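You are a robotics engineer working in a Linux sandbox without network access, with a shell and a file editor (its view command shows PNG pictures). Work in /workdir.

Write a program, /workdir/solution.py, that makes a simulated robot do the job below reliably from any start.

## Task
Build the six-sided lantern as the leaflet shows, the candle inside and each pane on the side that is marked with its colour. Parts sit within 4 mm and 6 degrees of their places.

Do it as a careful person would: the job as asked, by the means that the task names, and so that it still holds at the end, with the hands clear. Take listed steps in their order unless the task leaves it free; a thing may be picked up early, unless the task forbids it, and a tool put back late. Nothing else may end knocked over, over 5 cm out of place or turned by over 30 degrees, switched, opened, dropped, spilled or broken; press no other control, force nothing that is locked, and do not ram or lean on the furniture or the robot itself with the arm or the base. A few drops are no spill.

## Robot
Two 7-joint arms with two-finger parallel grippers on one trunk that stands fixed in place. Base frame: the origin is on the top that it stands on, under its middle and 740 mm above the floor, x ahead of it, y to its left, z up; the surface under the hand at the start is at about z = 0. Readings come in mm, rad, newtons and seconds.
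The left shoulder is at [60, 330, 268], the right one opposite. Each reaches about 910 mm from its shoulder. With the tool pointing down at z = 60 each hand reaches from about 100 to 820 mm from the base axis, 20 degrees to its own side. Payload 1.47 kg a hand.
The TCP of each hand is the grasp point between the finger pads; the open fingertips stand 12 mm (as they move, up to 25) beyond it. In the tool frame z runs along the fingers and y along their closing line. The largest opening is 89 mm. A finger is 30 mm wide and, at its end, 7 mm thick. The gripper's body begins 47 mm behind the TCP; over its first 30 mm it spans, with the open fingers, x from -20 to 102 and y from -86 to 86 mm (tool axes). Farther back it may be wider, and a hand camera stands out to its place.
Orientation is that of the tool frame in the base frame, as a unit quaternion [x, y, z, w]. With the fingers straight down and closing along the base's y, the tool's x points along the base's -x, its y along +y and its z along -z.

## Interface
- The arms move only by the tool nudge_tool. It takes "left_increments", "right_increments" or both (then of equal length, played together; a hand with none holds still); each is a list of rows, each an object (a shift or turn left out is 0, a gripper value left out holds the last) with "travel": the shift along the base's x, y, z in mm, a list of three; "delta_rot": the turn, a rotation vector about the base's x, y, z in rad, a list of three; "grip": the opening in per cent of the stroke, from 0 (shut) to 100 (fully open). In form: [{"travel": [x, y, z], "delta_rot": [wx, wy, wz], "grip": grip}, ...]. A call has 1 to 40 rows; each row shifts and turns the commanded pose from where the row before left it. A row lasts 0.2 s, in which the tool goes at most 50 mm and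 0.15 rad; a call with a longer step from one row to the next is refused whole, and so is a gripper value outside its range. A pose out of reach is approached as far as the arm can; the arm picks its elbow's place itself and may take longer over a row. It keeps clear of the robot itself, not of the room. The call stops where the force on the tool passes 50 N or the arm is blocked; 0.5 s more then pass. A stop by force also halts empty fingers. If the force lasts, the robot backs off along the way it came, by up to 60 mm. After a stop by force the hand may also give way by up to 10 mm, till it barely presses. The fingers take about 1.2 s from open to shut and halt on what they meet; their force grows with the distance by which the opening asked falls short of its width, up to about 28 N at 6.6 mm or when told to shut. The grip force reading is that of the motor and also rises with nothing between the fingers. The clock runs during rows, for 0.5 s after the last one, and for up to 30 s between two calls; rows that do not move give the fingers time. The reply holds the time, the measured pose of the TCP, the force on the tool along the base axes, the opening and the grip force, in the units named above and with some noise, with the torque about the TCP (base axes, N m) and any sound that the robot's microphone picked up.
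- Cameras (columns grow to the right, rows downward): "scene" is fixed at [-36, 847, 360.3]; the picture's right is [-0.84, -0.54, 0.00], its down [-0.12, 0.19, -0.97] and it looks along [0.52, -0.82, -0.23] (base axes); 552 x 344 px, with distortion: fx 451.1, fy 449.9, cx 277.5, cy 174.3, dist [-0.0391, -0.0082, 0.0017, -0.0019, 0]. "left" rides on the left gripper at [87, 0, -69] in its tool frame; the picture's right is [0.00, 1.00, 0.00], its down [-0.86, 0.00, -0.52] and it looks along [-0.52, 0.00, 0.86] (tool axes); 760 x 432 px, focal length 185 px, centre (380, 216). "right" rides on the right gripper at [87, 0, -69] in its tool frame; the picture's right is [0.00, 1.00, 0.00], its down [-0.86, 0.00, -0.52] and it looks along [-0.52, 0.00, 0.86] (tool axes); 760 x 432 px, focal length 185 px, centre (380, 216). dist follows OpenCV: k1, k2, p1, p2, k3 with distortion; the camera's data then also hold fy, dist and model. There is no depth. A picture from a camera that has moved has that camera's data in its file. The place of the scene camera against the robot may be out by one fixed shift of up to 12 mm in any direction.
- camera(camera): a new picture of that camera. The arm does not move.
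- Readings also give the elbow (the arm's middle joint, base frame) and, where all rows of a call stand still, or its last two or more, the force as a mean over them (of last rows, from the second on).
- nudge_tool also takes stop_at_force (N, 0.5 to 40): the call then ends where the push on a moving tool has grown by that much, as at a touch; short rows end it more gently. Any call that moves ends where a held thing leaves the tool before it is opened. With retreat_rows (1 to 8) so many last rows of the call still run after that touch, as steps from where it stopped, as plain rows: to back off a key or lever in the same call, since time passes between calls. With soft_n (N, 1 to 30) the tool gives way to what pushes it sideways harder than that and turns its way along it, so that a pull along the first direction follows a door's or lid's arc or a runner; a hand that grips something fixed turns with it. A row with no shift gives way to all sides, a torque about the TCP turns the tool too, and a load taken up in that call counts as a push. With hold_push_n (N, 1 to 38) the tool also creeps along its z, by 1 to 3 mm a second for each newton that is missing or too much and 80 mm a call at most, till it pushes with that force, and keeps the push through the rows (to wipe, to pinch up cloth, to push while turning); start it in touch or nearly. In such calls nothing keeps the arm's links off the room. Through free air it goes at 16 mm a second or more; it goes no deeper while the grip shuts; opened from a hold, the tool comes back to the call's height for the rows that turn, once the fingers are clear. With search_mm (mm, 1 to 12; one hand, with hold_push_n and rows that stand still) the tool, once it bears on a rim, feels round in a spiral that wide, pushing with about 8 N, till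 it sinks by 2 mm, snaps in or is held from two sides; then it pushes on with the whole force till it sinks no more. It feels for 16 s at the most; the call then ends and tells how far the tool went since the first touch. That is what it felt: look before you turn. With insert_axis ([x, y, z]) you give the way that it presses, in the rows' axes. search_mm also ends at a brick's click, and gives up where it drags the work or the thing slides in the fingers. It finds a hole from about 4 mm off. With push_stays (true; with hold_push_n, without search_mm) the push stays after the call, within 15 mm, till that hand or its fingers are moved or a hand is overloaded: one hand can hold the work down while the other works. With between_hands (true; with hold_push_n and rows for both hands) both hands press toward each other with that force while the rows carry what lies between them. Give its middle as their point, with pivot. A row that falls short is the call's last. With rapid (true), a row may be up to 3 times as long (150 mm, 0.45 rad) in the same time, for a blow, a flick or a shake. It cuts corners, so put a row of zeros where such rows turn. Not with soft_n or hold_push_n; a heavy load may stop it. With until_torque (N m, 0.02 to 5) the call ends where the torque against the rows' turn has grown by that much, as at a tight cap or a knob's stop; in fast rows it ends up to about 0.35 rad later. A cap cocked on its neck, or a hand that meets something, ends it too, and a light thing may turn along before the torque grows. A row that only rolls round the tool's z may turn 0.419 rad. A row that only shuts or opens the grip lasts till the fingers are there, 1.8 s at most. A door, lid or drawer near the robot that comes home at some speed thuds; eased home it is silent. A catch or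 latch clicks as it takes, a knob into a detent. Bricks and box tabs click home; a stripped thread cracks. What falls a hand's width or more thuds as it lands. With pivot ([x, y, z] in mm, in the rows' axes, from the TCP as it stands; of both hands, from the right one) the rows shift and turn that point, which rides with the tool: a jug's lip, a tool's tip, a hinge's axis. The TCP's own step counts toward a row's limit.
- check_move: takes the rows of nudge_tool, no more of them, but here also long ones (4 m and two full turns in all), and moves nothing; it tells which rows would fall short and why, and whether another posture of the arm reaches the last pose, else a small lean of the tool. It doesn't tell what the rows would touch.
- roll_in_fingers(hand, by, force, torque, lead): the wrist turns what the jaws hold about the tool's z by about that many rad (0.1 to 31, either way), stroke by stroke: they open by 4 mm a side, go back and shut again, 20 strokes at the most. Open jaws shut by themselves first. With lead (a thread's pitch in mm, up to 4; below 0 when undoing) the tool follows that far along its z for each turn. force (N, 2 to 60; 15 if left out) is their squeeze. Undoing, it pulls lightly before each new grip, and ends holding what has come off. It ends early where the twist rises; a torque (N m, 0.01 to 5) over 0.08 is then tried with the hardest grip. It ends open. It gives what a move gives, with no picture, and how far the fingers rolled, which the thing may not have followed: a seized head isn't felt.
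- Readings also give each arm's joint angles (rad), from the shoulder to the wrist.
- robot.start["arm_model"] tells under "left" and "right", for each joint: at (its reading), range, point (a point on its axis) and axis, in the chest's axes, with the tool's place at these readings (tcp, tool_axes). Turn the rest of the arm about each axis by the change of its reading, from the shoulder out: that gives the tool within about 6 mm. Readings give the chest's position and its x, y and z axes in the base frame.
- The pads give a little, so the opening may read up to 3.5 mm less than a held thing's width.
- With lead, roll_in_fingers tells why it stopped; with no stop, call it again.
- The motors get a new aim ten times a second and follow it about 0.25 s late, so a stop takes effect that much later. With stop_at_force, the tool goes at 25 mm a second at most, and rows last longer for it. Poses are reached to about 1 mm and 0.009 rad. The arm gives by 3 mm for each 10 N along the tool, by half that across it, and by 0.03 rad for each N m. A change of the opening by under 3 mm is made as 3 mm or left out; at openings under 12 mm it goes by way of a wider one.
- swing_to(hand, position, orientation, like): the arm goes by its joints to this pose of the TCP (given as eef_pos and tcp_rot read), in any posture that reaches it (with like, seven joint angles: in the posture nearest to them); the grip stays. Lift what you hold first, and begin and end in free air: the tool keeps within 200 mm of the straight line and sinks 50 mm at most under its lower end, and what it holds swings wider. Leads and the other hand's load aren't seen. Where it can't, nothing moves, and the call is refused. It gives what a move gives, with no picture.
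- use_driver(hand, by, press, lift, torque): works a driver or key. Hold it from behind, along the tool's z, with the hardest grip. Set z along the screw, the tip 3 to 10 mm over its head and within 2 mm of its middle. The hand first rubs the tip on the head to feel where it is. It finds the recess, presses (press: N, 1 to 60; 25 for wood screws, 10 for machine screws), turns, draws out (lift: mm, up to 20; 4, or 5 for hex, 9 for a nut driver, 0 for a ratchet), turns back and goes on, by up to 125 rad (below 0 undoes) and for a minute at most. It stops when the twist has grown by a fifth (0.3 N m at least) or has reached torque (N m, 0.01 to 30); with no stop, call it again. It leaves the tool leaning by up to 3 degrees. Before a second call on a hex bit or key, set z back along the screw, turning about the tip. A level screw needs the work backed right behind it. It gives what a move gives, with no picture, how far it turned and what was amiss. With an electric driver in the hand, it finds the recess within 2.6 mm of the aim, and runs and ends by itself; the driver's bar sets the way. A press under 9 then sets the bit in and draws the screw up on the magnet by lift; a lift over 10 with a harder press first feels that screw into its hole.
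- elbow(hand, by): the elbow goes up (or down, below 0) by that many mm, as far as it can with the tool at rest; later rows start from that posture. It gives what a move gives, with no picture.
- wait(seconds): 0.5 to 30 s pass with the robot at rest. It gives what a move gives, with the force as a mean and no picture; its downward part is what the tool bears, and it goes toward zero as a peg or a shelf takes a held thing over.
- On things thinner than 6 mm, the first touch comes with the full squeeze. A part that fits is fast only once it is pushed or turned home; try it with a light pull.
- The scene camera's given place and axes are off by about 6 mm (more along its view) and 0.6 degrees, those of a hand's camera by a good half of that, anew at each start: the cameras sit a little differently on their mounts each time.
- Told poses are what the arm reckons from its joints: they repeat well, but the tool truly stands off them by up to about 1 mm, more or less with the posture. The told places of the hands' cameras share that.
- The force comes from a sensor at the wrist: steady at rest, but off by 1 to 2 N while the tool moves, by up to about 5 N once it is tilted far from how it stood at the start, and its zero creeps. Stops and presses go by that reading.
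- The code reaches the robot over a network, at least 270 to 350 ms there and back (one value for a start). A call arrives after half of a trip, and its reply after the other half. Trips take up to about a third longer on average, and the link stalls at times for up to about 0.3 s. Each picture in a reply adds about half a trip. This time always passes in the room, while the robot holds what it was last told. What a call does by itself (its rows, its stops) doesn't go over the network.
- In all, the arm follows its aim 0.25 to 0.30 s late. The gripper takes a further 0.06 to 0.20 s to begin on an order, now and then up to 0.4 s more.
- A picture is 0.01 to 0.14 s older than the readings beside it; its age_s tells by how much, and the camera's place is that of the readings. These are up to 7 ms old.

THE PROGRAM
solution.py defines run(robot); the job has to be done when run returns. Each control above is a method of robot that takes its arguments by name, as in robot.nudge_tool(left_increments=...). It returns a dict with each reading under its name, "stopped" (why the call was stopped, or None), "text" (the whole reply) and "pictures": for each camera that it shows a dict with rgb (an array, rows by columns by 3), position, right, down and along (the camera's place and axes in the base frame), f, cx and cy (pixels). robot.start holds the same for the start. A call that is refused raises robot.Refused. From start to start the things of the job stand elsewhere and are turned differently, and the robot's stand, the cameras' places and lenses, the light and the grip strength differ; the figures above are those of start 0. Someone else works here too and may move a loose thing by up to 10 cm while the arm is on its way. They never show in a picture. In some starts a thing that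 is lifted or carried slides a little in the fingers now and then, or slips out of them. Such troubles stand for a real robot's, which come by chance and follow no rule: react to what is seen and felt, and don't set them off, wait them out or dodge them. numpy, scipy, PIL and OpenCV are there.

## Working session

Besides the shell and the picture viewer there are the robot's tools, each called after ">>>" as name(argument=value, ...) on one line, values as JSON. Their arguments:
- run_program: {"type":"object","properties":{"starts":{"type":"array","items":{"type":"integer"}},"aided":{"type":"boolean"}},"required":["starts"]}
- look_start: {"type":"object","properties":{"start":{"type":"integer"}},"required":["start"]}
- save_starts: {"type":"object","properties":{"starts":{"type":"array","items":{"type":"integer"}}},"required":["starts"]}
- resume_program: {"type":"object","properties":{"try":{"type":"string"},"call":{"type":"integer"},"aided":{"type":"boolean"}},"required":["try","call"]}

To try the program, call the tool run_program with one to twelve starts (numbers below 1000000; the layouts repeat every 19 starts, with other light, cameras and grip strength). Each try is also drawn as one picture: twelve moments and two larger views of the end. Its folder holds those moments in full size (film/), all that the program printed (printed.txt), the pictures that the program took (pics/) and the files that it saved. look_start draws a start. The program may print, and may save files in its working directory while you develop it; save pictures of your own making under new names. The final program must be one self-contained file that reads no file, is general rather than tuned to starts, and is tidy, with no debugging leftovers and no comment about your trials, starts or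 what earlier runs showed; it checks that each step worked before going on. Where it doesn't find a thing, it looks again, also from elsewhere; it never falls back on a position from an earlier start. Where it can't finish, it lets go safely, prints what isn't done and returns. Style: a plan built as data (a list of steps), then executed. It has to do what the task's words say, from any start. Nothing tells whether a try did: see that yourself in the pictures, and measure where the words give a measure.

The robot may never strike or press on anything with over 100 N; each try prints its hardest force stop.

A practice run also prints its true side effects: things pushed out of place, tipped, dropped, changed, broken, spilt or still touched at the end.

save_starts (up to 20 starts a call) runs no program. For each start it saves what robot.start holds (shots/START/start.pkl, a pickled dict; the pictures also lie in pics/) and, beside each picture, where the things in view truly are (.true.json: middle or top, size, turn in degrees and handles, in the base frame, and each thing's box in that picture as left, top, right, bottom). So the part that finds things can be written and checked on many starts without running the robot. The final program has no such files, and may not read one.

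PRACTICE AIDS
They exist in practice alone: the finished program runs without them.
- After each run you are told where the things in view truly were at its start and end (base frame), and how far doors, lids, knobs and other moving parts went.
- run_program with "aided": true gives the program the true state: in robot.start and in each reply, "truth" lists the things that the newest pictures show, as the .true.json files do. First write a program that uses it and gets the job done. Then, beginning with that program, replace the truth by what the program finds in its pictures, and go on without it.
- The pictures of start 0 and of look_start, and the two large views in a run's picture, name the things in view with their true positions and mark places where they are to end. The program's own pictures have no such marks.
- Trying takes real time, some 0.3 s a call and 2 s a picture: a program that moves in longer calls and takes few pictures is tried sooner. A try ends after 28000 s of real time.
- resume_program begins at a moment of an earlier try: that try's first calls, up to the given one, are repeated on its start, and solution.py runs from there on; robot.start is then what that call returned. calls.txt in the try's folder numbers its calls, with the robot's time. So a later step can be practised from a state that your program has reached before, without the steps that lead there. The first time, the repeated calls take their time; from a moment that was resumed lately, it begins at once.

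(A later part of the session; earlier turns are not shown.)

```bash
cd /workdir && cat src/e_hands.py src/f_world.py
```

```text
# ---------------------------------------------------------------- moving

TOOL_DOWN = np.diag([-1.0, 1.0, -1.0, 1.0])
STROKE = 89.0
TRAVEL_HEIGHT = 280.0
TRUNK_ROOM = 150.0          # the least distance of an elbow from the trunk's axis
ELBOW_ROOM = 130.0          # what stands beside the robot is unknown, so the elbows stay this close or as they began


class Trouble(Exception):
    """A step did not go as planned."""


def tool_at(spot, heading, z=None):
    """The tool pointing down at this spot, its camera looking along the heading."""
    return place(spot[0], spot[1], spot[2] if z is None else z, heading) @ TOOL_DOWN


def heading_of(tool):
    _, _, z, w = Rotation.from_matrix((tool @ TOOL_DOWN)[:3, :3]).as_quat()
    return np.degrees(2 * np.arctan2(z, w))


def raised(at, by):
    return place(z=by) @ at


def at_height(at, z):
    return raised(at, z - at[2, 3])


def blend(a, b, share):
    turn = Rotation.from_matrix(b[:3, :3] @ a[:3, :3].T).as_rotvec()
    return frame(Rotation.from_rotvec(turn * share).as_matrix() @ a[:3, :3], a[:3, 3] + (b[:3, 3] - a[:3, 3]) * share)


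def straight(a, b, step=40.0, turn=7.0):
    change = untwist(inverse(a) @ b)
    count = int(max(1, np.ceil(np.linalg.norm(change[:3]) / step), np.ceil(np.linalg.norm(change[3:]) / turn)))
    return [blend(a, b, (k + 1) / count) for k in range(count)]


def rows_along(start, path):
    return [{"travel": (b[:3, 3] - a[:3, 3]).tolist(),
             "delta_rot": Rotation.from_matrix(b[:3, :3] @ a[:3, :3].T).as_rotvec().tolist()}
            for a, b in zip([start] + path, path)]


class Arm:
    """The links of one arm. Like the robot, it follows a path with the least turning of its joints."""

    def __init__(self, model, chest):
        self.zero, self.limits = np.array(model["at"]), np.array(model["range"])
        self.points = np.add(model["point"], chest)
        self.axes = model["axis"] / np.linalg.norm(model["axis"], axis=1, keepdims=True)
        self.tool = frame(Rotation.from_matrix(np.transpose(model["tool_axes"])).as_matrix(), np.add(model["tcp"], chest))

    def links(self, joints):
        """The tool's place, and a point on each joint's axis with that axis."""
        moved, points, axes = np.eye(4), [], []
        for point, axis, change in zip(self.points, self.axes, joints - self.zero):
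            points.append(apply(moved, point))
            axes.append(moved[:3, :3] @ axis)
            turn = cv2.Rodrigues(axis * change)[0]
            moved = moved @ frame(turn, point - turn @ point)
        return moved @ self.tool, np.array(points), np.array(axes)

    def solve(self, joints, goal):
        """The posture near this one that reaches the goal, or None."""
        for _ in range(30):
            tool, points, axes = self.links(joints)
            miss = np.r_[(goal[:3, 3] - tool[:3, 3]) / 1000, cv2.Rodrigues(goal[:3, :3] @ tool[:3, :3].T)[0].ravel()]
            if np.linalg.norm(miss) < 0.001:
                free = (joints > self.limits[:, 0] + 0.05) & (joints < self.limits[:, 1] - 0.05)
                return joints if free.all() and joints[3] > 0.7 and np.hypot(*points[3, :2]) > TRUNK_ROOM else None
            step = np.linalg.pinv(np.vstack([np.cross(axes, tool[:3, 3] - points).T / 1000, axes.T])) @ miss
            joints = joints + step / max(1, abs(step).max() / 0.2)
        return None

    def sticks_out(self, joints):
        """How far the elbow's housing stands out sideways past the shoulder."""
        _, points, axes = self.links(joints)
        outward, hub = np.sign(points[0, 1]), points[3] - 115 * axes[3]
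        rim = outward * hub[1] + 45 * np.hypot(axes[3, 0], axes[3, 2])
        return max(rim, outward * points[2, 1] + 60) - abs(points[0, 1])

    def follows(self, joints, path, room):
        """Whether the arm gets along the path from this posture with that much room for its elbow."""
        for goal in path:
            joints = self.solve(joints, goal)
            if joints is None or self.sticks_out(joints) > room:
                return False
        return True


class Hand:
    """One arm with its gripper and camera. Its places are those that its camera reckons with."""

    def __init__(self, robot, name, readings):
        self.robot, self.name, self.readings = robot, name, readings
        self.side = 1 if name == "left" else -1
        self.arm = Arm(robot.start["arm_model"][name], robot.start["chest position"])
        self.shoulder = self.arm.points[0, :2]
        self.mount = np.eye(4)
        self.offset = np.zeros(3)
        self.part = self.as_taken = self.held = None        # the part in the fingers, and its place in the tool frame
        self.elbow_room = max(ELBOW_ROOM, self.arm.sticks_out(np.array(self.read("joint angles"))))

    def read(self, what):
        return self.readings[f"{self.name}_{what}"]

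    @property
    def at(self):
        return frame(Rotation.from_quat(self.read("tcp_rot")).as_matrix(), self.offset + self.read("eef_pos"))

    def polar(self, at):
        x, y = at[:2, 3] - self.shoulder
        return np.hypot(x, y), np.degrees(np.arctan2(y, x))

    def wrist(self, at):
        """The wrist's turn from the middle of its range, where the camera looks back at the shoulder."""
        return wrap(heading_of(at) - self.polar(at)[1] - 180)

    def arc(self, a, b, step=40.0, turn=7.5):
        """A path round the shoulder on which the wrist does not pass its stop."""
        ends = np.array([[*self.polar(at), at[2, 3], self.wrist(at)] for at in (a, b)])
        leans = [inverse(tool_at(at[:3, 3], heading_of(at))) @ at for at in (a, b)]
        radius, azimuth, z, wrist = ends[1] - ends[0]
        length = np.linalg.norm([radius, np.radians(azimuth) * ends[:, 0].max(), z])
        angle = np.hypot(azimuth + wrist, np.linalg.norm(untwist(inverse(leans[0]) @ leans[1])[3:]))
        count = int(max(1, np.ceil(length / step), np.ceil(angle / turn)))
        path = []
        for share in (np.arange(count) + 1) / count:
            radius, azimuth, z, wrist = ends[0] + (ends[1] - ends[0]) * share
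            spot = np.r_[self.shoulder + radius * place(yaw=azimuth)[:2, 0], z]
            path.append(tool_at(spot, azimuth + wrist + 180) @ blend(*leans, share))
        return path

    def route(self, a, b, **pace):
        """The path between two places: up if need be, across at a safe height, and down."""
        over_a, over_b = (at_height(at, max(at[2, 3], TRAVEL_HEIGHT)) for at in (a, b))
        return straight(a, over_a, **pace) + self.arc(over_a, over_b, **pace) + straight(over_b, b, **pace)

    def posture(self, path, extra_room=0):
        """Joint angles at the path's beginning from which the arm can follow it with its elbow tucked in, or None."""
        azimuth, wrist = np.radians([self.polar(path[0])[1], self.wrist(path[0])])
        for swivel in (0, 0.4, -0.4, 0.8, -0.8, 1.2, -1.2, 1.6, -1.6):
            seed = np.array([-self.side * azimuth + swivel, 0, -swivel, 1.9, 0, 1.25, self.side * wrist])
            joints = self.arm.solve(seed, path[0])
            if joints is not None and self.arm.follows(joints, path, self.elbow_room + extra_room):
                return joints
        return None

    def swing(self, goal, joints=None):
        """Brings the empty hand up, and over to a high place in that posture or in a comfortable one."""
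        for extra_room in (0, 300):
            joints = self.posture([goal], extra_room) if joints is None else joints
        if joints is None:
            raise Trouble(f"the {self.name} arm does not reach there")
        self.rise()
        try:
            reply = self.robot.swing_to(hand=self.name, position=goal[:3, 3].tolist(), like=joints.tolist(),
                                        orientation=Rotation.from_matrix(goal[:3, :3]).as_quat().tolist())
        except self.robot.Refused as refusal:
            raise Trouble(f"the {self.name} arm cannot swing there ({refusal})")
        self.readings.update(reply)
        if reply["stopped"]:
            raise Trouble(f"the {self.name} arm did not get there ({reply['stopped']})")

    def send(self, rows, opening=None, **options):
        """Plays the rows, and returns why they were stopped, if they were."""
        if opening is not None:
            rows = [dict(row, grip=float(np.clip(100 * opening / STROKE, 0, 100))) for row in rows]
        for first in range(0, len(rows), 40):
            reply = self.robot.nudge_tool(**{f"{self.name}_increments": rows[first:first + 40]}, **options)
            self.readings.update(reply)
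            if reply["stopped"]:
                return reply["stopped"]
        return None

    def follow(self, path, opening=None):
        stopped = self.send(rows_along(self.at, path) + [{"travel": [0, 0, 0]}] * 2, opening)
        miss = untwist(inverse(path[-1]) @ self.at)
        if stopped or np.linalg.norm(miss[:3]) > 15 or np.linalg.norm(miss[3:]) > 4:
            raise Trouble(f"the {self.name} arm did not get there ({stopped or 'out of reach'})")

    def manages(self, path):
        return self.arm.follows(np.array(self.read("joint angles")), path, self.elbow_room + 300)

    def travel(self, goal):
        path = self.arc(self.at, goal, 25) if gap(self.at, goal) < 25 else self.route(self.at, goal)
        if not self.manages(path):
            raise Trouble(f"the {self.name} arm cannot get there with this grip")
        self.follow(path)

    def rise(self, step=40.0):
        if self.at[2, 3] < TRAVEL_HEIGHT - 10:
            self.glide(at_height(self.at, TRAVEL_HEIGHT), step=step)

    def glide(self, goal, opening=None, step=25.0):
        self.follow(straight(self.at, goal, step), opening)

    def settle(self, goal, within=0.3):
        """Comes to the goal as closely as the joints allow."""
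        for attempt in range(5):
            miss = untwist(inverse(self.at) @ goal)
            if np.linalg.norm(miss[:2]) < within + 0.04 * attempt and abs(miss[2]) < 1 and abs(miss[3:]).max() < 0.35:
                return
            self.glide(goal, step=12)
        if np.linalg.norm(self.at[:3, 3] - goal[:3, 3]) > 3:
            raise Trouble(f"the {self.name} arm is held back")

    def shift(self, by, step, opening=None, **options):
        """A straight move from the commanded place, which leaves a sideways press as it is."""
        count = int(max(1, np.ceil(np.linalg.norm(by) / step)))
        return self.send([{"travel": (np.array(by, float) / count).tolist()}] * count, opening, **options)

    def feel_down(self, by, step, force, **options):
        """Goes down by that much or till it touches, and tells whether it touched."""
        return by > 0.2 and self.shift([0, 0, -by], step, stop_at_force=force, **options) is not None

    def lower(self, goal, guarded):
        """Comes down to the goal, feeling its way over the last stretch; tells whether it got there untouched."""
        self.glide(raised(goal, np.clip(self.at[2, 3] - goal[2, 3], 0, guarded)))
        return not self.feel_down(self.at[2, 3] - goal[2, 3], 5, 5)

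    def push_home(self, goal, depth):
        """Pushes the part down into a seat that deep, yielding sideways at its mouth; returns how far it stays short."""
        def short():
            return self.at[2, 3] - goal[2, 3]
        if not (self.feel_down(short() - max(depth - 20, -6), 1.5, 10, soft_n=1) or self.feel_down(short() - 8, 4, 8)):
            self.feel_down(short() + 6, 1.5, 8)
        return short()

    def grip(self, opening):
        self.send([{}], opening)

    def holds(self, kind):
        return abs(self.read("opening") - kind.width) < min(4, kind.width / 2)

    def can_follow(self, path):
        reply = self.robot.check_move(**{f"{self.name}_increments": rows_along(self.at, path)})
        return not reply.get("would fall short")

    def look(self):
        view = View(self.robot.camera(camera=self.name)["pictures"][self.name], self.mount, self.read("opening"))
        self.offset = view.tool[:3, 3] - self.read("eef_pos")
        return view



# ---------------------------------------------------------------- what stands on the table

# grip: the TCP's height above the part's foot; width: what the jaws close on; opening: the jaws' gap on the way in;
# period: the turn after which the part is the same again; turns: the headings that the hand may have against it,
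# each with its cost; tries: the shifts (along and across the hand) and turns with which it is offered to its seat.
Kind = namedtuple("Kind", "name shape standing grip width opening period turns tries")
ANY_TURN = dict.fromkeys(range(0, 360, 15), 0)
GROOVE_IN_SIGHT = {60: 0, 90: 0, 30: 10, -60: 0, -90: 0, -30: 10}
POST_TURNS = {**GROOVE_IN_SIGHT, **dict.fromkeys((0, 120, 150, 180, -150, -120), 60)}


def both_ways(*offsets):
    return [(0, 0, 0)] + [tuple(sign * value for value in offset) for offset in offsets for sign in (1, -1)]


SHIFTS = both_ways((1.2, 0, 0), (0, 1.2, 0), (2.5, 0, 0), (0, 2.5, 0), (4, 0, 0))
TWISTS = both_ways((0, 0, 4), (2.5, 0, 0), (0, 0, 8), (2.5, 0, 4), (2.5, 0, -4), (0, 0, 12), (0, 2, 0), (5, 0, 0))
KINDS = {kind.name: kind for kind in (
    Kind("candle", CANDLE, CANDLE, 42, 38, 62, 45, ANY_TURN, SHIFTS),
    Kind("post", POST, plain_post_shape().loop(ring(9, POST_LENGTH - 1.8)), POST_LENGTH - 17, 18, 36, 360, POST_TURNS, TWISTS),
    Kind("pane", PANE, loose_pane_shape(), PANE_HEIGHT - 18, 4, 22, 180, {0: 0, 180: 0}, SHIFTS),
    Kind("roof", ROOF, ROOF, 95, 20.4, 45, 60, ANY_TURN, SHIFTS))}

# A place for a part on a thing, and how far the part sinks into it.
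Seat = namedtuple("Seat", "thing local depth")


class Part:
    """A part of the kit. It lies at its local place on a thing, or is on its way."""

    def __init__(self, kind, home):
        self.kind, self.home = KINDS[kind], home
        self.colour, self.thing, self.local = None, None, None
        self.fitted, self.failures, self.evidence = False, 0, 0.0
        self.move_to(home.thing, home.local)

    def move_to(self, thing, local=None):
        if self.thing:
            self.thing.parts.remove(self)
        self.thing, self.local = thing, local
        if thing:
            thing.parts.append(self)

    @property
    def at(self):
        return self.thing.at @ self.local


class Thing:
    """What stands on the table as one: a plinth or holder with the parts in it, or a part by itself."""

    def __init__(self, name, body, period):
        self.name, self.body, self.period = name, body, period
        self.at, self.parts = None, []
        self.freedom = np.array([1, 1, 0, 0, 0, period > 0], float)
        self.least_share = 0.6 if period else 0.45

    def shape(self, without=None):
        shape = Shape().add(self.body, np.eye(4))
        for part in self.parts:
            if part is not without:
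                shape.add(part.kind.standing, part.local)
        return shape


class Table:
    def __init__(self):
        self.plinth = Thing("plinth", plinth_shape(), 60)
        self.things, self.parts, self.marks = [self.plinth], [], None
        for thing, kind, slots, depth in ((Thing("roof", Shape(), 60), "roof", [np.eye(4)], 0),
                                          (Thing("post holder", POST_HOLDER, 180), "post", POST_SLOTS, TENON),
                                          (Thing("pane holder", PANE_HOLDER, 180), "pane", PANE_SLOTS, 16),
                                          (Thing("candle", Shape(), 0), "candle", [np.eye(4)], 0)):
            self.things.append(thing)
            self.parts += [Part(kind, Seat(thing, slot, depth)) for slot in slots]

    def shape(self, without=None):
        """All that has been found, in the base frame, but for one thing or part."""
        shape = Shape()
        for thing in self.things:
            if thing.at is not None and thing is not without:
                shape.add(thing.shape(without), thing.at)
        return shape

    def spare(self, kind, colour=None):
        """The parts of that kind and colour which lie at hand and are not yet in the lantern."""
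        return [part for part in self.parts if part.thing and not part.fitted
                and part.kind.name == kind and colour in (None, part.colour)]

    def free_seats(self, step):
        """The step's seats that are still empty; of the sides, the one with its mark next to the last part."""
        fitted = [part for part in self.plinth.parts if part.fitted]
        places = [at for k, at in enumerate(step.seats) if not step.colour or self.marks[k] == step.colour]
        places = [at for at in places if all(part.kind.name != step.kind or gap(part.local, at) > 5 for part in fitted)]
        if step.colour:
            places = [min(places, key=lambda at: gap(at, fitted[-1].local))]
        return [Seat(self.plinth, at, step.depth) for at in places]

    def search(self, views, thing, near=False, together=2):
        """The best fit of a thing to the views, anywhere or near its last place; None if none is good."""
        shape, others = thing.shape(), self.shape(without=thing)
        area, yaws = WORK_AREA, np.arange(0, max(thing.period, 5), 5)
        if near:
            area = thing.at[:2, 3] + np.array([[-140], [140]])
            yaws = yaw_of(thing.at) + (np.arange(-45, 46, 5) if thing.period else yaws)
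        found = []
        for at in likely_places(views, shape, area, yaws):
            best = best_views(views, shape, at, others, together)
            one = fit(best, shape, snap(best, shape, [at], others, 8 * thing.freedom), others, 20 * thing.freedom)
            if one.share > thing.least_share + 0.05 and one.count >= 30:
                found.append((one.share + colour_match(best, shape, one.at, others), one))
        return max(found, key=lambda pair: pair[0])[1] if found else None

    def track(self, view, thing, load):
        """Brings a thing's place up to date from one view, and tells whether it was seen."""
        shape, others = thing.shape(), self.shape(without=thing).add(load, view.tool)
        found = fit([view], shape, snap([view], shape, [thing.at], others, 7 * thing.freedom, toll=2), others,
                    4 * thing.freedom)
        if found.share > thing.least_share and found.count >= 15:
            thing.at = found.at
        return thing.at is found.at or not shape.solids

    def locate(self, views, part, guesses):
        """The best fit of a single part to the views, near one of these places; the earlier ones are likelier."""
        shape, others = part.kind.shape, self.shape(without=part)
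        freedom = np.array([1, 1, 3, 2, 2, 2 * (part.kind.name != "candle")])
        fits = [fit(views, shape, snap(views, shape, [at], others, [0, 0, 2, 0, 0, 0]), others, freedom) for at in guesses]
        return fits[np.argmax([found.share - 0.02 * k for k, found in enumerate(fits)])]

    def sits(self, views, part):
        """Whether the views show the part down in its seat."""
        found = self.locate(views, part, [raised(part.at, z) for z in range(0, 17, 4)])
        miss = untwist(inverse(part.at) @ found.at)
        if part.colour and colour_votes(views, [part.colour], apply(part.at, PANE_FACE), self.shape(without=part)) < 0.4:
            return False
        return found.share > 0.6 and np.linalg.norm(miss[:3]) < 3.5 and np.linalg.norm(miss[3:]) < 5

    def read_grooves(self, view):
        """A post stands in its slot either way round. Its top tells which: the grooves leave two notches in it."""
        spots = np.array([POST_MIDDLE] + NOTCHES)
        for post in self.spare("post"):
            if view.shows(apply(post.at, np.vstack(spots)), Shape(), self.shape(without=post)).all():
                tones = np.log(view.sample(view.pixels(apply(post.at, spots))) + 8)
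                post.evidence += np.linalg.norm(tones[1:] - tones[0].mean(0), axis=2).mean(1) @ [1, 1, -1, -1]
            if post.evidence < 0:
                post.local, post.evidence = post.local @ place(yaw=180), -post.evidence
                post.home = post.home._replace(local=post.home.local @ place(yaw=180))

    def read_colours(self, views):
        """Reads the colours of the plinth's marks and of the panes, and tells whether they are all clear."""
        panes = self.spare("pane")
        marks = [apply(self.plinth.at @ place(yaw=60 * k + 30), MARK) for k in range(6)]
        self.marks = two_of_each(np.array([colour_votes(views, MARK_TONES, points, self.shape(without=self.plinth))
                                           for points in marks]))
        colours = two_of_each(np.array([colour_votes(views, COLOURS, apply(pane.at, PANE_FACE), self.shape(without=pane))
                                        for pane in panes]))
        if not (self.marks and colours):
            return False
        for k, (pane, colour) in enumerate(zip(panes, colours)):
            pane.colour = colour
            self.plinth.body.patch(MARK_TONES[COLOURS.index(self.marks[k])], apply(place(yaw=60 * k + 30), MARK))
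        return True


# ---------------------------------------------------------------- choosing a grip

Way = namedtuple("Way", "hand part grip seat joints path")
CAMERA_HOUSING = block([62, 106], [-24, 24], [-150, -56])
TILTS = {0: 0, -10: 25, -20: 60, -30: 110, 10: 40, 20: 80}
WRIST_RANGE = 140.0
OTHER_SHOULDER_ROOM = 235.0


def crowding(hand_shape, tool, obstacles):
    """By how much the hand at that place comes nearer to the obstacles than is comfortable."""
    points = apply(inverse(tool), obstacles)
    points = points[(points[:, 2] < 45) & (np.linalg.norm(points, axis=1) < 220)]
    clearance = min((points @ faces[:, :3].T + faces[:, 3]).max(1).min(initial=99) for _, faces in hand_shape.solids)
    return max(0.0, 8 - clearance) + 3 * max(0.0, -1 - clearance)


def surroundings(table, part, hands):
    """Points on all that the hand has to keep off: the kit, the robot's columns and the leaflet behind the kit."""
    points = [obstacle_points(table.shape(without=part))]
    points += [apply(other.at, PANE.outline([0, 99, 50])[0]) for other in table.parts
               if other.thing and other.colour and other is not part]
    for x, y, radius in [(*hand.shoulder, 70) for hand in hands] + [(0, 0, 45)]:
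        points += [ring(radius, z) + [x, y, 0] for z in range(10, 340, 25)]
    for at, reach in ((part.at, 100 if part.kind.name == "roof" else 55), (table.plinth.at, 105)):
        wall = block([max(at[0, 3] + reach, 480)], at[1, 3] + np.arange(-150, 151, 20), range(0, 260, 20))
        points.append(wall + np.outer(wall[:, 2], [0.5, 0, 0]))
    return np.vstack(points)


def grips_by_cost(table, part, seats, hands):
    """All the ways to hold the part from where it is to one of the seats, the most comfortable first."""
    kind, obstacles = part.kind, surroundings(table, part, hands)
    hand_shape = gripper_shape(kind.opening - 3).solid(CAMERA_HOUSING)
    turned = [seat._replace(local=seat.local @ place(yaw=yaw)) for seat in seats for yaw in range(0, 360, kind.period)]
    found = []
    for (turn, turn_cost), (tilt, tilt_cost) in product(kind.turns.items(), TILTS.items()):
        grip = tool_at([0, 0, kind.grip], turn) @ twist([0, 0, 0, 0, tilt, 0])
        start = part.at @ grip
        start_cost = turn_cost + tilt_cost + 40 * crowding(hand_shape, start, obstacles) + lean_of(start)
        for hand, other in (hands, hands[::-1]):
            seat = min(turned, key=lambda seat: abs(hand.wrist(seat.thing.at @ seat.local @ grip)))
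            ends = start, seat.thing.at @ seat.local @ grip
            wrist = max(abs(hand.wrist(at)) for at in ends)
            if wrist < WRIST_RANGE and min(other.polar(at)[0] for at in ends) > OTHER_SHOULDER_ROOM:
                reach = max(hand.polar(start)[0] - other.polar(start)[0], 0) + 0.2 * hand.polar(ends[1])[0]
                cost = start_cost + 40 * crowding(hand_shape, ends[1], obstacles) + 0.5 * wrist + reach
                found.append((cost, hand, grip, seat))
    return sorted(found, key=lambda way: way[0])


def ways(table, part, seats, hands):
    """Yields the grips that an arm can carry through, first those which keep its elbow tucked in."""
    grips = grips_by_cost(table, part, seats, hands)
    for extra_room, dearer_by in ((0, 120), (60, 120), (300, 120), (0, 500), (300, 500)):
        for cost, hand, grip, seat in grips:
            if cost > grips[0][0] + dearer_by:
                break
            start, end = part.at @ grip, seat.thing.at @ seat.local @ grip
            over = at_height(start, TRAVEL_HEIGHT)
            path = [over] + straight(over, start, 60) + [over] + hand.route(over, end, step=70, turn=25)
            joints = hand.posture(path, extra_room)
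            if joints is not None:
                yield Way(hand, part, grip, seat, joints, path)
```

```bash
cd /workdir && cat src/g_job.py; cat spy.py dev.py mk.sh
```

```text
# ---------------------------------------------------------------- the job

# The leaflet's steps: which part goes in, its possible places on the plinth, and how far it sinks in there.
Step = namedtuple("Step", "kind colour seats depth")
PLAN = [Step("candle", None, [place(z=RECESS_FLOOR)], DECK - RECESS_FLOOR),
        *[Step("post", None, SOCKETS, TENON)] * 6,
        *[Step("pane", colour, SIDES, POST_TOP - DECK) for colour in 2 * COLOURS],
        Step("roof", None, [place(z=POST_TOP - ROOF_SKIRT)], ROOF_SKIRT)]
ATTEMPTS = 5

# Where the hands go to look over the table: x, y, z and heading. The further rounds serve if something is missing.
LOOK_OUTS = [[(460, -260, 330, 190), (450, 180, 330, 180), (420, 450, 330, 200), (450, -50, 330, 180)],
             [(300, -200, 300, 150), (330, 300, 300, 240), (480, 330, 300, 120), (330, 60, 300, 200)],
             [(450, -150, 300, 260), (450, 80, 300, 100), (300, 450, 300, 150), (280, -50, 300, 230)]]
CALIBRATION_LOOKS = [(100, 280), (100, 170), (0, 170), (-100, 170)]         # the wrist's turn and the height
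MOUNT_FREEDOM = np.array([3, 3, 3, 0.6, 0.6, 0.6])


class Builder:
    def __init__(self, robot):
        readings = dict(robot.start)
        self.hands = Hand(robot, "left", readings), Hand(robot, "right", readings)
        self.table = Table()

    def bring(self, hand, path, joints=None):
        """Swings an empty hand to the beginning of a path, with the other hand out of that path's way."""
        other = self.hands[hand is self.hands[0]]
        aside = np.clip(260 + max(other.side * at[1, 3] for at in path), 0, 460)
        if other.side * other.at[1, 3] < aside - 15:
            other.swing(tool_at([430, other.side * max(aside, 330), 330], 180))
        hand.swing(path[0], joints)

    def look_over(self, look_outs):
        """Views from these places, each with the hand that took it."""
        views = []
        for x, y, z, heading in look_outs:
            hand = self.hands[y < 0]
            self.bring(hand, [tool_at([x, y, z], heading)])
            views.append((hand, hand.look()))
        return views

    def survey(self):
        """Finds the kit, calibrates both cameras on the plinth, and reads the colours."""
        table, seen, calibrated = self.table, [], False
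        for look_outs in LOOK_OUTS:
            seen += self.look_over(look_outs)
            if not calibrated:
                found = table.search([view for _, view in seen], table.plinth, together=1)
                if not found:
                    continue
                table.plinth.at, calibrated = found.at, True
                seen += [(hand, view) for hand in self.hands[::-1] for view in self.calibrate(hand)]
                for hand, view in seen:
                    view.mount = hand.mount
            views = [view for _, view in seen]
            for thing in table.things:
                if thing.at is None:
                    found = table.search(views, thing)
                    thing.at = found and found.at
            if all(thing.at is not None for thing in table.things) and table.read_colours(views):
                for view in views:
                    table.read_grooves(view)
                return
        missing = [thing.name for thing in table.things if thing.at is None]
        raise Trouble(f"not found: {', '.join(missing)}" if missing else "the colours cannot be told apart")

    def calibrate(self, hand):
        """Works out how the hand's camera sits on its mount from views round the plinth, and returns these."""
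        plinth = self.table.plinth

        def stand_point(wrist, z):
            heading = hand.polar(plinth.at)[1] + 180 - hand.side * wrist
            return tool_at(plinth.at[:3, 3] + 30 * place(yaw=heading)[:3, 0], heading, z)

        for _ in range(3):
            self.bring(hand, [stand_point(*look) for look in CALIBRATION_LOOKS])
            views, places = [], []
            for look in CALIBRATION_LOOKS:
                if views:
                    hand.follow(hand.arc(hand.at, stand_point(*look)))
                views.append(hand.look())
                if not self.table.track(views[-1], plinth, Shape()):
                    found = self.table.search(views[-1:], plinth, near=True)
                    plinth.at = found.at if found else plinth.at
                places.append(plinth.at)
            mean = plinth.at @ twist(np.mean([untwist(inverse(plinth.at) @ at) for at in places], 0))
            found = fit(views, plinth.body, mean, Shape(), ON_TABLE, MOUNT_FREEDOM, (6, 4, 2.5, 1.5, 1, 1))
            if found.share > 0.7:
                hand.mount, plinth.at = views[0].mount, found.at
                return views
        raise Trouble(f"the {hand.name} camera gives no clear view of the plinth")

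    def watch(self, hand, thing=None):
        """Takes a look, which brings the held part's place and the thing's up to date; tells whether that was seen."""
        view, load = hand.look(), Shape()
        if hand.part:
            if not hand.holds(hand.part.kind):
                raise Trouble("it slipped out of the fingers")
            held = fit_in_hand(view, hand.part, hand.as_taken, self.table.shape())
            hand.held = hand.held if held is None else held
            load.add(hand.part.kind.shape, hand.held)
        if thing and not self.table.track(view, thing, load):
            return False
        if thing and not hand.part:
            self.table.read_grooves(view)
        return True

    def find_again(self, hand, thing):
        """Looks for a thing that is no longer where it was, from above and from both sides."""
        hand.rise()
        above, views = hand.at, []
        for aside in (0, 110, -110):
            try:
                hand.travel(place(y=hand.side * aside) @ above)
            except Trouble:
                continue
            views.append(hand.look())
            found = self.table.search(views, thing, near=True)
            if found:
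                thing.at = found.at
                return
        raise Trouble(f"the {thing.name} is out of sight")

    def choose(self, step):
        """Picks a part, a seat and a grip for the step, and brings the hand over that part."""
        seats = self.table.free_seats(step)
        parts = self.table.spare(step.kind, step.colour)
        for part in sorted(parts, key=lambda part: (part.failures, min(hand.polar(part.at)[0] for hand in self.hands))):
            for way in islice(ways(self.table, part, seats, self.hands), 6):
                try:
                    self.bring(way.hand, way.path, way.joints)
                except Trouble:
                    continue
                if way.hand.can_follow(way.path):
                    return way
        raise Trouble("no arm can carry it" if parts else "it cannot be found")

    def take(self, way):
        hand, part, kind, planned = way.hand, way.part, way.part.kind, way.part.at
        for height in (max(200 - (planned @ way.grip)[2, 3], 75), 50):
            hand.glide(raised(part.at @ way.grip, height), kind.opening)
            if not self.watch(hand, part.thing):
                self.find_again(hand, part.thing)
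                raise Trouble("it had to be looked for")
            if abs(untwist(inverse(planned) @ part.at)).max() > 15:
                raise Trouble("it does not lie as expected")
        goal = part.at @ way.grip
        hand.settle(raised(goal, 45), within=1.0)
        if not hand.lower(goal, 45):
            raise Trouble("the fingers met something on their way down")
        hand.settle(goal)
        hand.grip(0)
        if not hand.holds(kind):
            raise Trouble("the fingers did not close on it")
        miss = (inverse(hand.at) @ goal)[:3, 3]
        hand.part, hand.as_taken = part, place(miss[0], 0, miss[2]) @ inverse(way.grip)
        hand.held = hand.as_taken
        part.move_to(None)
        stopped = hand.shift([0, 0, 25], 5)
        if stopped:
            raise Trouble(stopped)
        hand.rise(step=15)

    def offer(self, hand, seat, along, across, turn):
        """One try to push the held part into its seat, a little off the place that is seen; tells if it went in."""
        hides_seat = hand.part.kind.name == "roof"

        def goal():
            at = seat.thing.at @ seat.local @ place(yaw=turn) @ inverse(hand.held)
            return frame(np.eye(3), place(yaw=heading_of(at))[:3, :2] @ [along, across]) @ at

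        def stand_point():
            radius, azimuth = hand.polar(goal())
            about_shoulder = place(*hand.shoulder, yaw=hand.side * np.degrees(120 * hides_seat / radius))
            return at_height(about_shoulder @ inverse(place(*hand.shoulder)) @ goal(), TRAVEL_HEIGHT)

        hand.travel(stand_point())
        if not self.watch(hand, seat.thing):
            self.find_again(hand, seat.thing)
            return False
        hand.travel(at_height(goal(), TRAVEL_HEIGHT))
        hand.lower(raised(goal(), seat.depth + 10), 25)
        if not self.watch(hand, None if hides_seat else seat.thing):
            return False
        hand.settle(raised(goal(), seat.depth + 10))
        short = hand.push_home(goal(), seat.depth)
        if seat.depth / 3 < short < seat.depth - 5:
            short = hand.push_home(goal(), seat.depth)
        if short < seat.depth / 3 or not seat.depth:
            return True
        hand.shift([0, 0, seat.depth + 10 - min(short, seat.depth)], 4)
        return False

    def put(self, hand, seat):
        """Puts the held part into a seat and lets go of it."""
        part = hand.part
        tries = [part.kind.tries[0]] + part.kind.tries
        if not any(self.offer(hand, seat, *offset) for offset in tries):
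            raise Trouble("it does not go into its place")
        hand.grip(part.kind.opening)
        hand.part = None
        part.move_to(seat.thing, seat.local)
        hand.shift([0, 0, 60], 10)

    def confirm(self, hand, part):
        """Looks at a part that has been let go of, from up to three sides, till it is seen to sit in its place."""
        spot, heading, inward = hand.at[:3, 3], heading_of(hand.at), -np.sign(hand.wrist(hand.at))
        for turn in (60, 100, 140):
            hand.travel(tool_at(spot, heading + inward * turn))
            view = hand.look()
            if self.table.track(view, part.thing, Shape()) and self.table.sits([view], part):
                return
        raise Trouble("it does not sit in its place")

    def recover(self, hand, part):
        """After a mishap: puts back what is still in the fingers, or finds out where it has gone."""
        if hand.part and hand.holds(part.kind):
            hand.rise(step=10)
            self.put(hand, part.home)
            return
        hand.part = None
        hand.grip(part.kind.opening)
        hand.rise(step=15)
        if not part.thing:
            views = []
            above = tool_at(hand.at[:3, 3], hand.polar(hand.at)[1] + 180)
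            for turn in (-100, 0, 100):
                hand.travel(tool_at(above[:3, 3], heading_of(above) + turn))
                views.append(hand.look())
            found = self.table.locate(views, part, [raised(part.home.thing.at @ part.home.local, z) for z in range(0, 16, 4)])
            if found.share > 0.5:
                part.move_to(part.home.thing, inverse(part.home.thing.at) @ found.at)

    def carry_out(self, step):
        for _ in range(ATTEMPTS):
            way = self.choose(step)
            try:
                self.take(way)
                self.put(way.hand, way.seat)
                self.confirm(way.hand, way.part)
                way.part.fitted = True
                return
            except Trouble as trouble:
                print(f"{name_of(step)}: {trouble}")
                way.part.failures += 1
                self.recover(way.hand, way.part)
        raise Trouble("it failed too often")

    def stand_clear(self):
        """Sets down what is still held, and takes both hands up and aside."""
        for hand in self.hands:
            try:
                if hand.part:
                    hand.feel_down(hand.at[2, 3], 4, 4)
                    hand.grip(hand.part.kind.opening)
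                hand.glide(at_height(hand.at, 330), step=15)
                hand.travel(tool_at([430, hand.side * 300, 330], 180))
            except Trouble as trouble:
                print(trouble)


def name_of(step):
    return f"{step.colour} {step.kind}" if step.colour else step.kind


def run(robot):
    builder, to_do = Builder(robot), list(PLAN)
    try:
        builder.survey()
        while to_do:
            builder.carry_out(to_do[0])
            to_do.pop(0)
    except (Trouble, robot.Refused) as trouble:
        print(f"Stopped: {trouble}.")
    builder.stand_clear()
    print(f"Not done: {', '.join(map(name_of, to_do))}." if to_do else "The lantern is built.")


# ======== development wrapper
import pickle,builtins,time,inspect,traceback
def log(*a):
    with open('log.txt','a') as f: builtins.print(*a,file=f)
def print(*a): log('PRINT',SPY.n,*a); builtins.print(f'[{SPY.n}]',*(str(x)[:170] for x in a))
def ps(at): return 'None' if at is None else '%.1f %.1f %.1f y%.1f l%.1f'%(*at[:3,3],yaw_of(at),lean_of(at))
def callers(): return '<'.join(f.function for f in inspect.stack(0)[2:9] if f.function not in('call','w','look','<genexpr>','<listcomp>','run','run0','carry_out','send','<module>'))
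class Spy:
    def __init__(s,robot): s.r=robot; s.start=robot.start; s.Refused=robot.Refused; s.n=0; s.last=robot.start; s.truth=None; s.B=None
    def __getattr__(s,name):
        def call(**kw):
            r=getattr(s.r,name)(**kw); s.n+=1
            if name=='camera':
                hn=kw['camera']; h=s.B.hands[hn=='right']; T=s.B.table; s.truth=r.get('truth')
                state=dict(things=[t.at for t in T.things],parts=[(p.kind.name,p.colour,p.thing and T.things.index(p.thing),p.local,p.fitted) for p in T.parts],marks=T.marks,part=h.part and T.parts.index(h.part),as_taken=h.as_taken,held=h.held)
                pickle.dump(dict(p=dict(r['pictures'][hn]),hand=hn,read={k:v for k,v in s.last.items() if k not in('pictures','text','truth')},truth=r.get('truth'),tag=callers(),mount=h.mount,state=state),open(f'p{s.n:03d}.pkl','wb'))
            elif name=='check_move':
                if r.get('would fall short'): log('   check',r['text'][:250])
            else:
                s.last=r
                if r['stopped'] and 'as was asked' not in r['stopped']: print('stopped',callers(),r['stopped'][:70],r['left_eef_pos' if 'left hand' in r['stopped'] else 'right_eef_pos'])
                if 'out of reach' in r['text']: print('REACH',callers(),[l for l in r['text'].split('\n') if 'out of reach' in l][0][50:])
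                if 'sound' in r['text'] or 'heard' in r['text']: print('SOUND',[l for l in r['text'].split('\n') if 'sound' in l or 'heard' in l])
                if 'leant' in r['text']: print('LEANT',callers())
            return r
        return call
def spy(owner,name,text):
    f=getattr(owner,name) if owner else globals()[name]
    def w(*a,**k):
        r=f(*a,**k); t=text(r,*a,**k)
        if t: log(f'[{SPY.n} {SPY.last["time_s"]:.0f}s]',t)
        return r
    setattr(owner,name,w) if owner else globals().__setitem__(name,w)
LASTFIT=[None]
spy(None,'fit',lambda r,*a,**k:LASTFIT.__setitem__(0,r))
spy(Table,'track',lambda r,T,v,th,load:(r or print('LOST',th.name,'%.2f'%LASTFIT[0].share,LASTFIT[0].count,callers())) and f'  track {th.name} {ps(th.at)} s{LASTFIT[0].share:.2f} n{LASTFIT[0].count}')
spy(Table,'search',lambda r,T,v,th,**k:f'search {th.name} {k} {r and ps(r.at)} {r and round(r.share,2)}')
spy(Table,'locate',lambda r,T,v,p,g:f'  locate {p.kind.name} {untwist(inverse(g[0])@r.at).round(1)} s{r.share:.2f} n{r.count} sd {r.spread.round(1)}')
spy(Builder,'calibrate',lambda r,B,h:f'calib {h.name} {untwist(h.mount).round(2)} s{LASTFIT[0].share:.2f}')
spy(Builder,'choose',lambda r,B,st:f'{name_of(st).upper()} {r.hand.name} turn {heading_of(r.grip):.0f} lean {lean_of(r.grip):.0f} r {r.hand.polar(r.path[0])[0]:.0f} wrist {r.hand.wrist(r.path[0]):.0f} {r.hand.wrist(r.path[-1]):.0f}')
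spy(None,'fit_in_hand',lambda r,v,p,h,o:'  in hand '+('None' if r is None else f'{untwist(inverse(h)@r).round(1)} s{LASTFIT[0].share:.2f}'))
spy(Hand,'push_home',lambda r,h,g,d:(r>d/3 and d and print(f'JAM {h.part.kind.name} {r:.1f}')) or f'  short {r:.1f} miss {untwist(inverse(g)@h.at).round(1)}')
spy(Table,'sits',lambda r,T,v,p:None if r else print('NOT SITTING',p.kind.name))
spy(Hand,'look',lambda r,h:None)
def strays():
    out=[]
    for t in SPY.truth or []:
        if t['name'].split()[-1] in('post','pane','votive','roof') and (t['tilt']>4): out.append((t['name'],t['centre'],t['yaw'],t['tilt']))
    return out
spy(Builder,'recover',lambda r,B,h,p:print('RECOVERED',p.thing and p.thing.name,strays()))
run0=run
def run(robot):
    global SPY
    np.set_printoptions(precision=2,suppress=True,linewidth=200)
    SPY=Spy(robot); init=Builder.__init__
    def w(B,r): init(B,r); SPY.B=B
    Builder.__init__=w
    try: run0(SPY)
    finally: Builder.__init__=init
    builtins.print('time',SPY.last['time_s'],'cpu %.0f'%time.process_time())
import pickle,glob,sys,os,json
for f in sorted(glob.glob('/workdir/src/[a-y]_*.py')): exec(compile(open(f).read(),f,'exec'))
np.set_printoptions(precision=2,suppress=True,linewidth=200)
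def pose_str(at): return '%.2f %.2f %.2f yaw %.2f lean %.2f'%(*at[:3,3],yaw_of(at),lean_of(at))
def draw(view,items,others=None,k=2,grip=False):
    m=cv2.resize(view.rgb[...,::-1].astype(np.uint8),None,fx=k,fy=k,interpolation=cv2.INTER_CUBIC)
    for shape,at in items:
        p,_=shape.outline(apply(inverse(at),view.camera[:3,3])); p=apply(at,p)
        ok=view.shows(p,Shape().add(shape,at),others or Shape())
        for q in view.pixels(p[ok]): cv2.circle(m,tuple(np.rint(((q+.5)*k-.5)*4).astype(int).tolist()),2,(255,255,0),-1,cv2.LINE_AA,2)
    if grip:
        for c,_ in view.gripper.solids[2:]:
            cv2.polylines(m,[cv2.convexHull(np.rint(view.pixels(c)*k).astype(np.int32))],True,(0,0,255))
    return m
def crop(view,m,pts,k,size=(500,400)):
    q=view.pixels(np.atleast_2d(pts)).mean(0)*k
    return cv2.getRectSubPix(m,size,(float(round(q[0]))+.5,float(round(q[1]))+.5))
def tile(ims,n,name='/workdir/v.png'):
    ims=list(ims)
    while len(ims)%n: ims.append(ims[0]*0)
    cv2.imwrite(name,np.vstack([np.hstack(ims[i:i+n]) for i in range(0,len(ims),n)]))
def LV(run,n,mount=None):
    r=pickle.load(open(glob.glob(f'/workdir/runs/{run:03d}_*/p{n:03d}.pkl')[0],'rb'))
    v=View(r['p'],r.get('mount',np.eye(4)) if mount is None else twist(mount),r['read'][r['hand']+'_opening']); v.rec=r; return v
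def ortho(v,at,hw,hh,s):
    j,i=np.meshgrid(np.arange(-hw,hw,s),np.arange(hh,-hh,-s))
    q=v.pixels(apply(at,np.stack([j,i,0*j],-1))).astype(np.float32)
    return cv2.remap(v.rgb[...,::-1].astype(np.uint8),q[...,0],q[...,1],cv2.INTER_CUBIC)
def LP(path,mount=None):
    r=pickle.load(open(path,'rb'))
    v=View(r['p'],r.get('mount',np.eye(4)) if mount is None else twist(mount),r['read'][r['hand']+'_opening']); v.rec=r; v.path=path; return v
def LS(run,s,n): return LP(f'/workdir/runs/{run:03d}_start{s}/p{n:03d}.pkl')
def tags(run,s):
    return [(int(f[-7:-4]),pickle.load(open(f,'rb'))['tag']) for f in sorted(glob.glob(f'/workdir/runs/{run:03d}_start{s}/p*.pkl'))]
def truth_of(d):
    T=[]
    for f in sorted(glob.glob(d+'/p*.pkl'))[:12]: T+=pickle.load(open(f,'rb'))['truth']
    def g(n):
        c=[place(*t['centre'][:2],0,t['yaw']) for t in T if t['name']==n]
        if c: return c[0]
        key=n.split()[0]
        c={tuple(t['centre']):t for t in T if t['name'].endswith(key)}
        return place(*np.mean([k[:2] for k in c],0),0,list(c.values())[0]['yaw'])
    return {k:g(n) for k,n in dict(plinth='lantern plinth',posts='post holder',panes='pane holder',candle='flameless votive',roof='lantern roof').items()}
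def dirs():
    D={}
    for d in sorted(glob.glob('/workdir/runs/01[45]_start*')): D[int(d.split('start')[-1])]=d
    return [D[k] for k in sorted(D)]
def surveys(d): return [LP(f) for f in sorted(glob.glob(d+'/p*.pkl'))[:4]]
def twelve(d):
    F=sorted(glob.glob(d+'/p*.pkl')); M={}
    for f in F[12:]:
        r=pickle.load(open(f,'rb')); M[r['hand']]=r['mount']
        if len(M)==2: break
    V=[LP(f) for f in F[:12]]
    for v in V: v.mount=M.get(v.rec['hand'],v.mount)
    return V
PLINTH=plinth_shape()
def table_of(v):
    T=Table(); s=v.rec['state']; T.marks=s['marks']
    for t,at in zip(T.things,s['things']): t.at=at
    for p,(k,c,th,local,fitted) in zip(T.parts,s['parts']):
        p.colour=c; p.fitted=fitted; p.move_to(None if th is None else T.things[th],local)
    return T
def true_in_hand(v,key):
    c=[t for t in v.rec['truth'] if t['name'].endswith(key)]
    return min(c,key=lambda t:np.linalg.norm(v.tool[:3,3]-t['centre']-[0,0,40]))
#!/bin/bash
cd /workdir; cat src/[a-y]_*.py > solution.py; for f in "$@"; do cat $f >> solution.py; done; python3 -c "import ast;ast.parse(open('solution.py').read())"; wc -l solution.py
```

```bash
cd /workdir && ls runs/022_start25 | head -20; ls runs/022_start25 | wc -l; sed -n 1,200p runs/022_start25/log.txt | cut -c1-170 | sed -n 40,130p; nproc; free -m
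```

```text
calls.txt
film
film.png
log.txt
p002.pkl
p004.pkl
p006.pkl
p008.pkl
p010.pkl
p012.pkl
p014.pkl
p016.pkl
p020.pkl
p022.pkl
p024.pkl
p026.pkl
p031.pkl
p033.pkl
p042.pkl
p046.pkl
101
[93 204s]   in hand [-0.4 -0.4  0.3 -0.1  0.2  5. ] s0.93
[93 204s]   track plinth 408.7 -71.2 0.0 y53.5 l0.0 s0.91 n529
[97 212s]   in hand [-0.4 -0.2  0.3 -0.1  0.2  5.1] s0.90
[97 212s]   track plinth 409.2 -71.2 0.0 y53.5 l0.0 s0.94 n411
[103 226s]   short 1.9 miss [ 0.6 -0.1 -1.9  0.3 -0.  -0.2]
[107 234s]   track plinth 408.8 -71.5 0.0 y53.5 l0.0 s0.95 n569
[107 234s]   locate post [-0.  -0.1  0.6 -0.  -0.1  1.4] s0.94 n189 sd [0.7 0.6 1.3 0.4 0.5 1.1]
[110 240s] POST left turn -30 lean 0 r 290 wrist 79 -50
[112 243s]   track post holder 322.5 214.9 0.0 y98.3 l0.0 s0.93 n442
[114 246s]   track post holder 322.6 214.7 0.0 y98.3 l0.0 s0.93 n367
[127 276s]   in hand [-0.1 -0.2  1.  -0.1  0.1  0.8] s0.98
[127 276s]   track plinth 408.8 -71.5 0.0 y53.5 l0.0 s0.94 n571
[131 284s]   in hand [-0.2 -0.1  1.  -0.1  0.2  0.9] s0.96
[131 284s]   track plinth 408.9 -71.5 0.0 y53.5 l0.0 s0.95 n543
[132 290s]   short 1.8 miss [ 0.9 -1.  -1.8 -0.   0.1 -0.1]
[136 298s]   track plinth 408.4 -71.6 0.0 y53.6 l0.0 s0.93 n632
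[136 298s]   locate post [ 0.  -0.2  0.5 -0.1 -0.1  0.4] s0.94 n189 sd [0.8 0.5 1.3 0.3 0.5 1.2]
[139 303s] POST left turn -90 lean 0 r 297 wrist 44 74
[141 306s]   track post holder 322.8 214.4 0.0 y98.1 l0.0 s0.92 n484
[143 309s]   track post holder 322.7 214.5 0.0 y98.2 l0.0 s0.82 n484
PRINT 154 stopped follow<glide<rise<take stopped in row 5 (left hand): the held thing left the tool; the comman [300.0, 155.2, 202.9]
PRINT 154 post: the left arm did not get there (stopped in row 5 (left hand): the held thing left the tool; the commanded pose is now the measured one)
[162 351s]   locate post [ 0.2  0.7  0.2  0.3 -0.1  1. ] s0.89 n514 sd [0.3 0.3 0.5 0.2 0.2 1.2]
PRINT 162 RECOVERED post holder []
[164 354s] POST left turn -30 lean 0 r 313 wrist 89 -114
[166 357s]   track post holder 322.5 215.0 0.0 y98.2 l0.0 s0.95 n440
[168 360s]   track post holder 322.4 214.7 0.0 y98.3 l0.0 s0.92 n394
[178 386s]   in hand [ -0.4  -0.5 -30.2  -0.1   0.1   1.9] s0.75
[178 386s]   track plinth 408.8 -71.2 0.0 y53.5 l0.0 s0.96 n624
[182 394s]   in hand [ -0.1  -0.7 -32.3  -0.1  -0.    1. ] s0.72
[182 394s]   track plinth 408.7 -71.5 0.0 y53.5 l0.0 s0.92 n600
[189 410s]   short -5.6 miss [-0.  -1.2  5.6 -0.2  0.2 -0.2]
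[193 417s]   track plinth 408.6 -71.2 0.0 y53.5 l0.0 s0.88 n685
[193 417s]   locate post [ 0.  -0.1 -2.4  0.3 -0.4  0.3] s0.45 n190 sd [0.9 0.6 2.1 0.4 0.6 1.6]
PRINT 193 NOT SITTING post
[195 421s]   track plinth 408.5 -71.2 0.0 y53.5 l0.0 s0.86 n644
[195 421s]   locate post [-0.5  0.2 -1.8  0.1 -0.6  0.4] s0.49 n162 sd [0.5 0.9 2.3 0.7 0.3 1.5]
PRINT 195 NOT SITTING post
[197 425s]   track plinth 408.3 -71.1 0.0 y53.6 l0.0 s0.90 n581
[197 425s]   locate post [ 0.8  0.4 -1.9  0.  -0.9  0.6] s0.46 n162 sd [0.5 0.9 2.1 0.6 0.3 1.6]
PRINT 197 NOT SITTING post
PRINT 197 post: it does not sit in its place
PRINT 199 RECOVERED plinth [('lantern post', [456.0, 27.0, 9.0], 101.0, 90)]
[201 433s] POST left turn -90 lean 0 r 342 wrist 37 74
[203 436s]   track post holder 322.3 214.8 0.0 y98.4 l0.0 s0.97 n414
[205 439s]   track post holder 322.4 214.6 0.0 y98.4 l0.0 s0.93 n382
[218 466s]   in hand [ 0.1 -0.9  1.1 -0.5 -0.1  0.2] s0.96
[218 466s]   track plinth 408.6 -70.8 0.0 y53.6 l0.0 s0.86 n675
[222 474s]   in hand [ 0.  -0.2  0.9 -0.1 -0.1  0.2] s0.95
[222 474s]   track plinth 408.3 -70.9 0.0 y53.6 l0.0 s0.82 n503
[224 482s]   short 1.1 miss [ 0.1  0.8 -1.1 -0.1 -0.1 -0.1]
[228 490s]   track plinth 408.4 -70.7 0.0 y53.4 l0.0 s0.89 n550
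[228 490s]   locate post [-0.1 -0.1  1.1 -0.1  0.3  0.1] s0.93 n135 sd [0.8 0.5 1.4 0.3 0.5 1.8]
[231 496s] POST left turn -30 lean 0 r 297 wrist 105 -114
[233 499s]   track post holder 322.7 215.1 0.0 y98.3 l0.0 s0.95 n331
[235 502s]   track post holder 322.5 215.0 0.0 y98.2 l0.0 s0.93 n328
[245 528s]   in hand [ 0.6 -0.1  1.2  0.  -0.2  1.1] s0.97
[245 528s]   track plinth 408.6 -71.4 0.0 y53.5 l0.0 s0.87 n733
[249 535s]   in hand [ 0.  -0.1  1.3  0.  -0.   0.5] s0.95
[249 535s]   track plinth 408.6 -71.5 0.0 y53.4 l0.0 s0.90 n637
[255 550s]   short 1.6 miss [-0.  -0.  -1.6  0.2  0.3 -0. ]
[259 557s]   track plinth 408.5 -71.2 0.0 y53.4 l0.0 s0.92 n813
[259 557s]   locate post [ 0.  -0.1  2.2  0.3 -0.3  0.2] s0.89 n44 sd [1.  1.  1.9 0.5 0.6 1.8]
[263 566s] POST right turn -90 lean 0 r 492 wrist 105 52
[265 569s]   track plinth 408.2 -70.4 0.0 y53.7 l0.0 s0.89 n781
[267 572s]   track plinth 408.1 -70.9 0.0 y53.7 l0.0 s0.93 n750
[278 596s]   in hand [-0.1 -0.4  1.  -0.2 -0.3  0.5] s0.93
[278 596s]   track plinth 408.2 -70.2 0.0 y53.8 l0.0 s0.84 n734
[282 603s]   in hand [-0.2 -0.4  1.  -0.2 -0.2  0.5] s0.89
[282 603s]   track plinth 407.9 -70.5 0.0 y53.7 l0.0 s0.83 n541
[288 618s]   short 0.5 miss [ 0.1 -0.  -0.5 -0.1 -0.3  0.2]
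[292 625s]   track plinth 407.7 -70.5 0.0 y53.7 l0.0 s0.80 n577
[292 625s]   locate post [-0.  -0.1  0.7 -0.1  0.1  0. ] s0.94 n135 sd [0.8 0.5 1.3 0.3 0.5 1.7]
[295 631s] BLUE PANE right turn 180 lean 10 r 175 wrist 52 23
[297 634s]   track pane holder 297.4 -269.4 0.0 y66.9 l0.0 s0.95 n240
[299 636s]   track pane holder 297.3 -269.3 0.0 y67.1 l0.0 s0.94 n155
[311 662s]   in hand [ 0.   0.2  1.  -0.1 -0.   0. ] s0.95
[311 662s]   track plinth 408.1 -69.9 0.0 y53.8 l0.0 s0.81 n761
[315 669s]   in hand [ 0.   0.2  1.  -0.1  0.   0. ] s0.94
[315 669s]   track plinth 408.3 -70.1 0.0 y53.7 l0.0 s0.81 n749
[323 692s]   short 1.1 miss [ 0.7  0.2 -1.3  0.3  0.1 -0.4]
[327 700s]   track plinth 407.9 -69.7 0.0 y53.8 l0.0 s0.76 n436
[327 700s]   locate pane [ 0.   0.  -1.  -0.   0.1 -0.1] s1.00 n10 sd [1.  1.  2.7 1.  1.8 1.5]
[330 706s] GREEN PANE right turn 180 lean 0 r 272 wrist 46 -38
[332 708s]   track pane holder 297.3 -269.8 0.0 y66.8 l0.0 s0.92 n225
[334 712s]   track pane holder 297.2 -270.0 0.0 y66.7 l0.0 s0.78 n187
[347 739s]   in hand [ 0.   0.3  0.5 -0.1  0.   0. ] s0.96
[347 739s]   track plinth 408.1 -70.1 0.0 y53.8 l0.0 s0.79 n707
[351 746s]   in hand [-0.   0.3  0.5 -0.1  0.  -0. ] s0.91
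[351 746s]   track plinth 408.4 -69.9 0.0 y53.8 l0.0 s0.79 n681
[354 760s]   short 0.7 miss [ 0.6 -0.1 -0.7 -0.3 -0.2 -0.1]
2
               total        used        free      shared  buff/cache   available
Mem:            3984         367        3366          13         479        3617
Swap:              0           0           0
```

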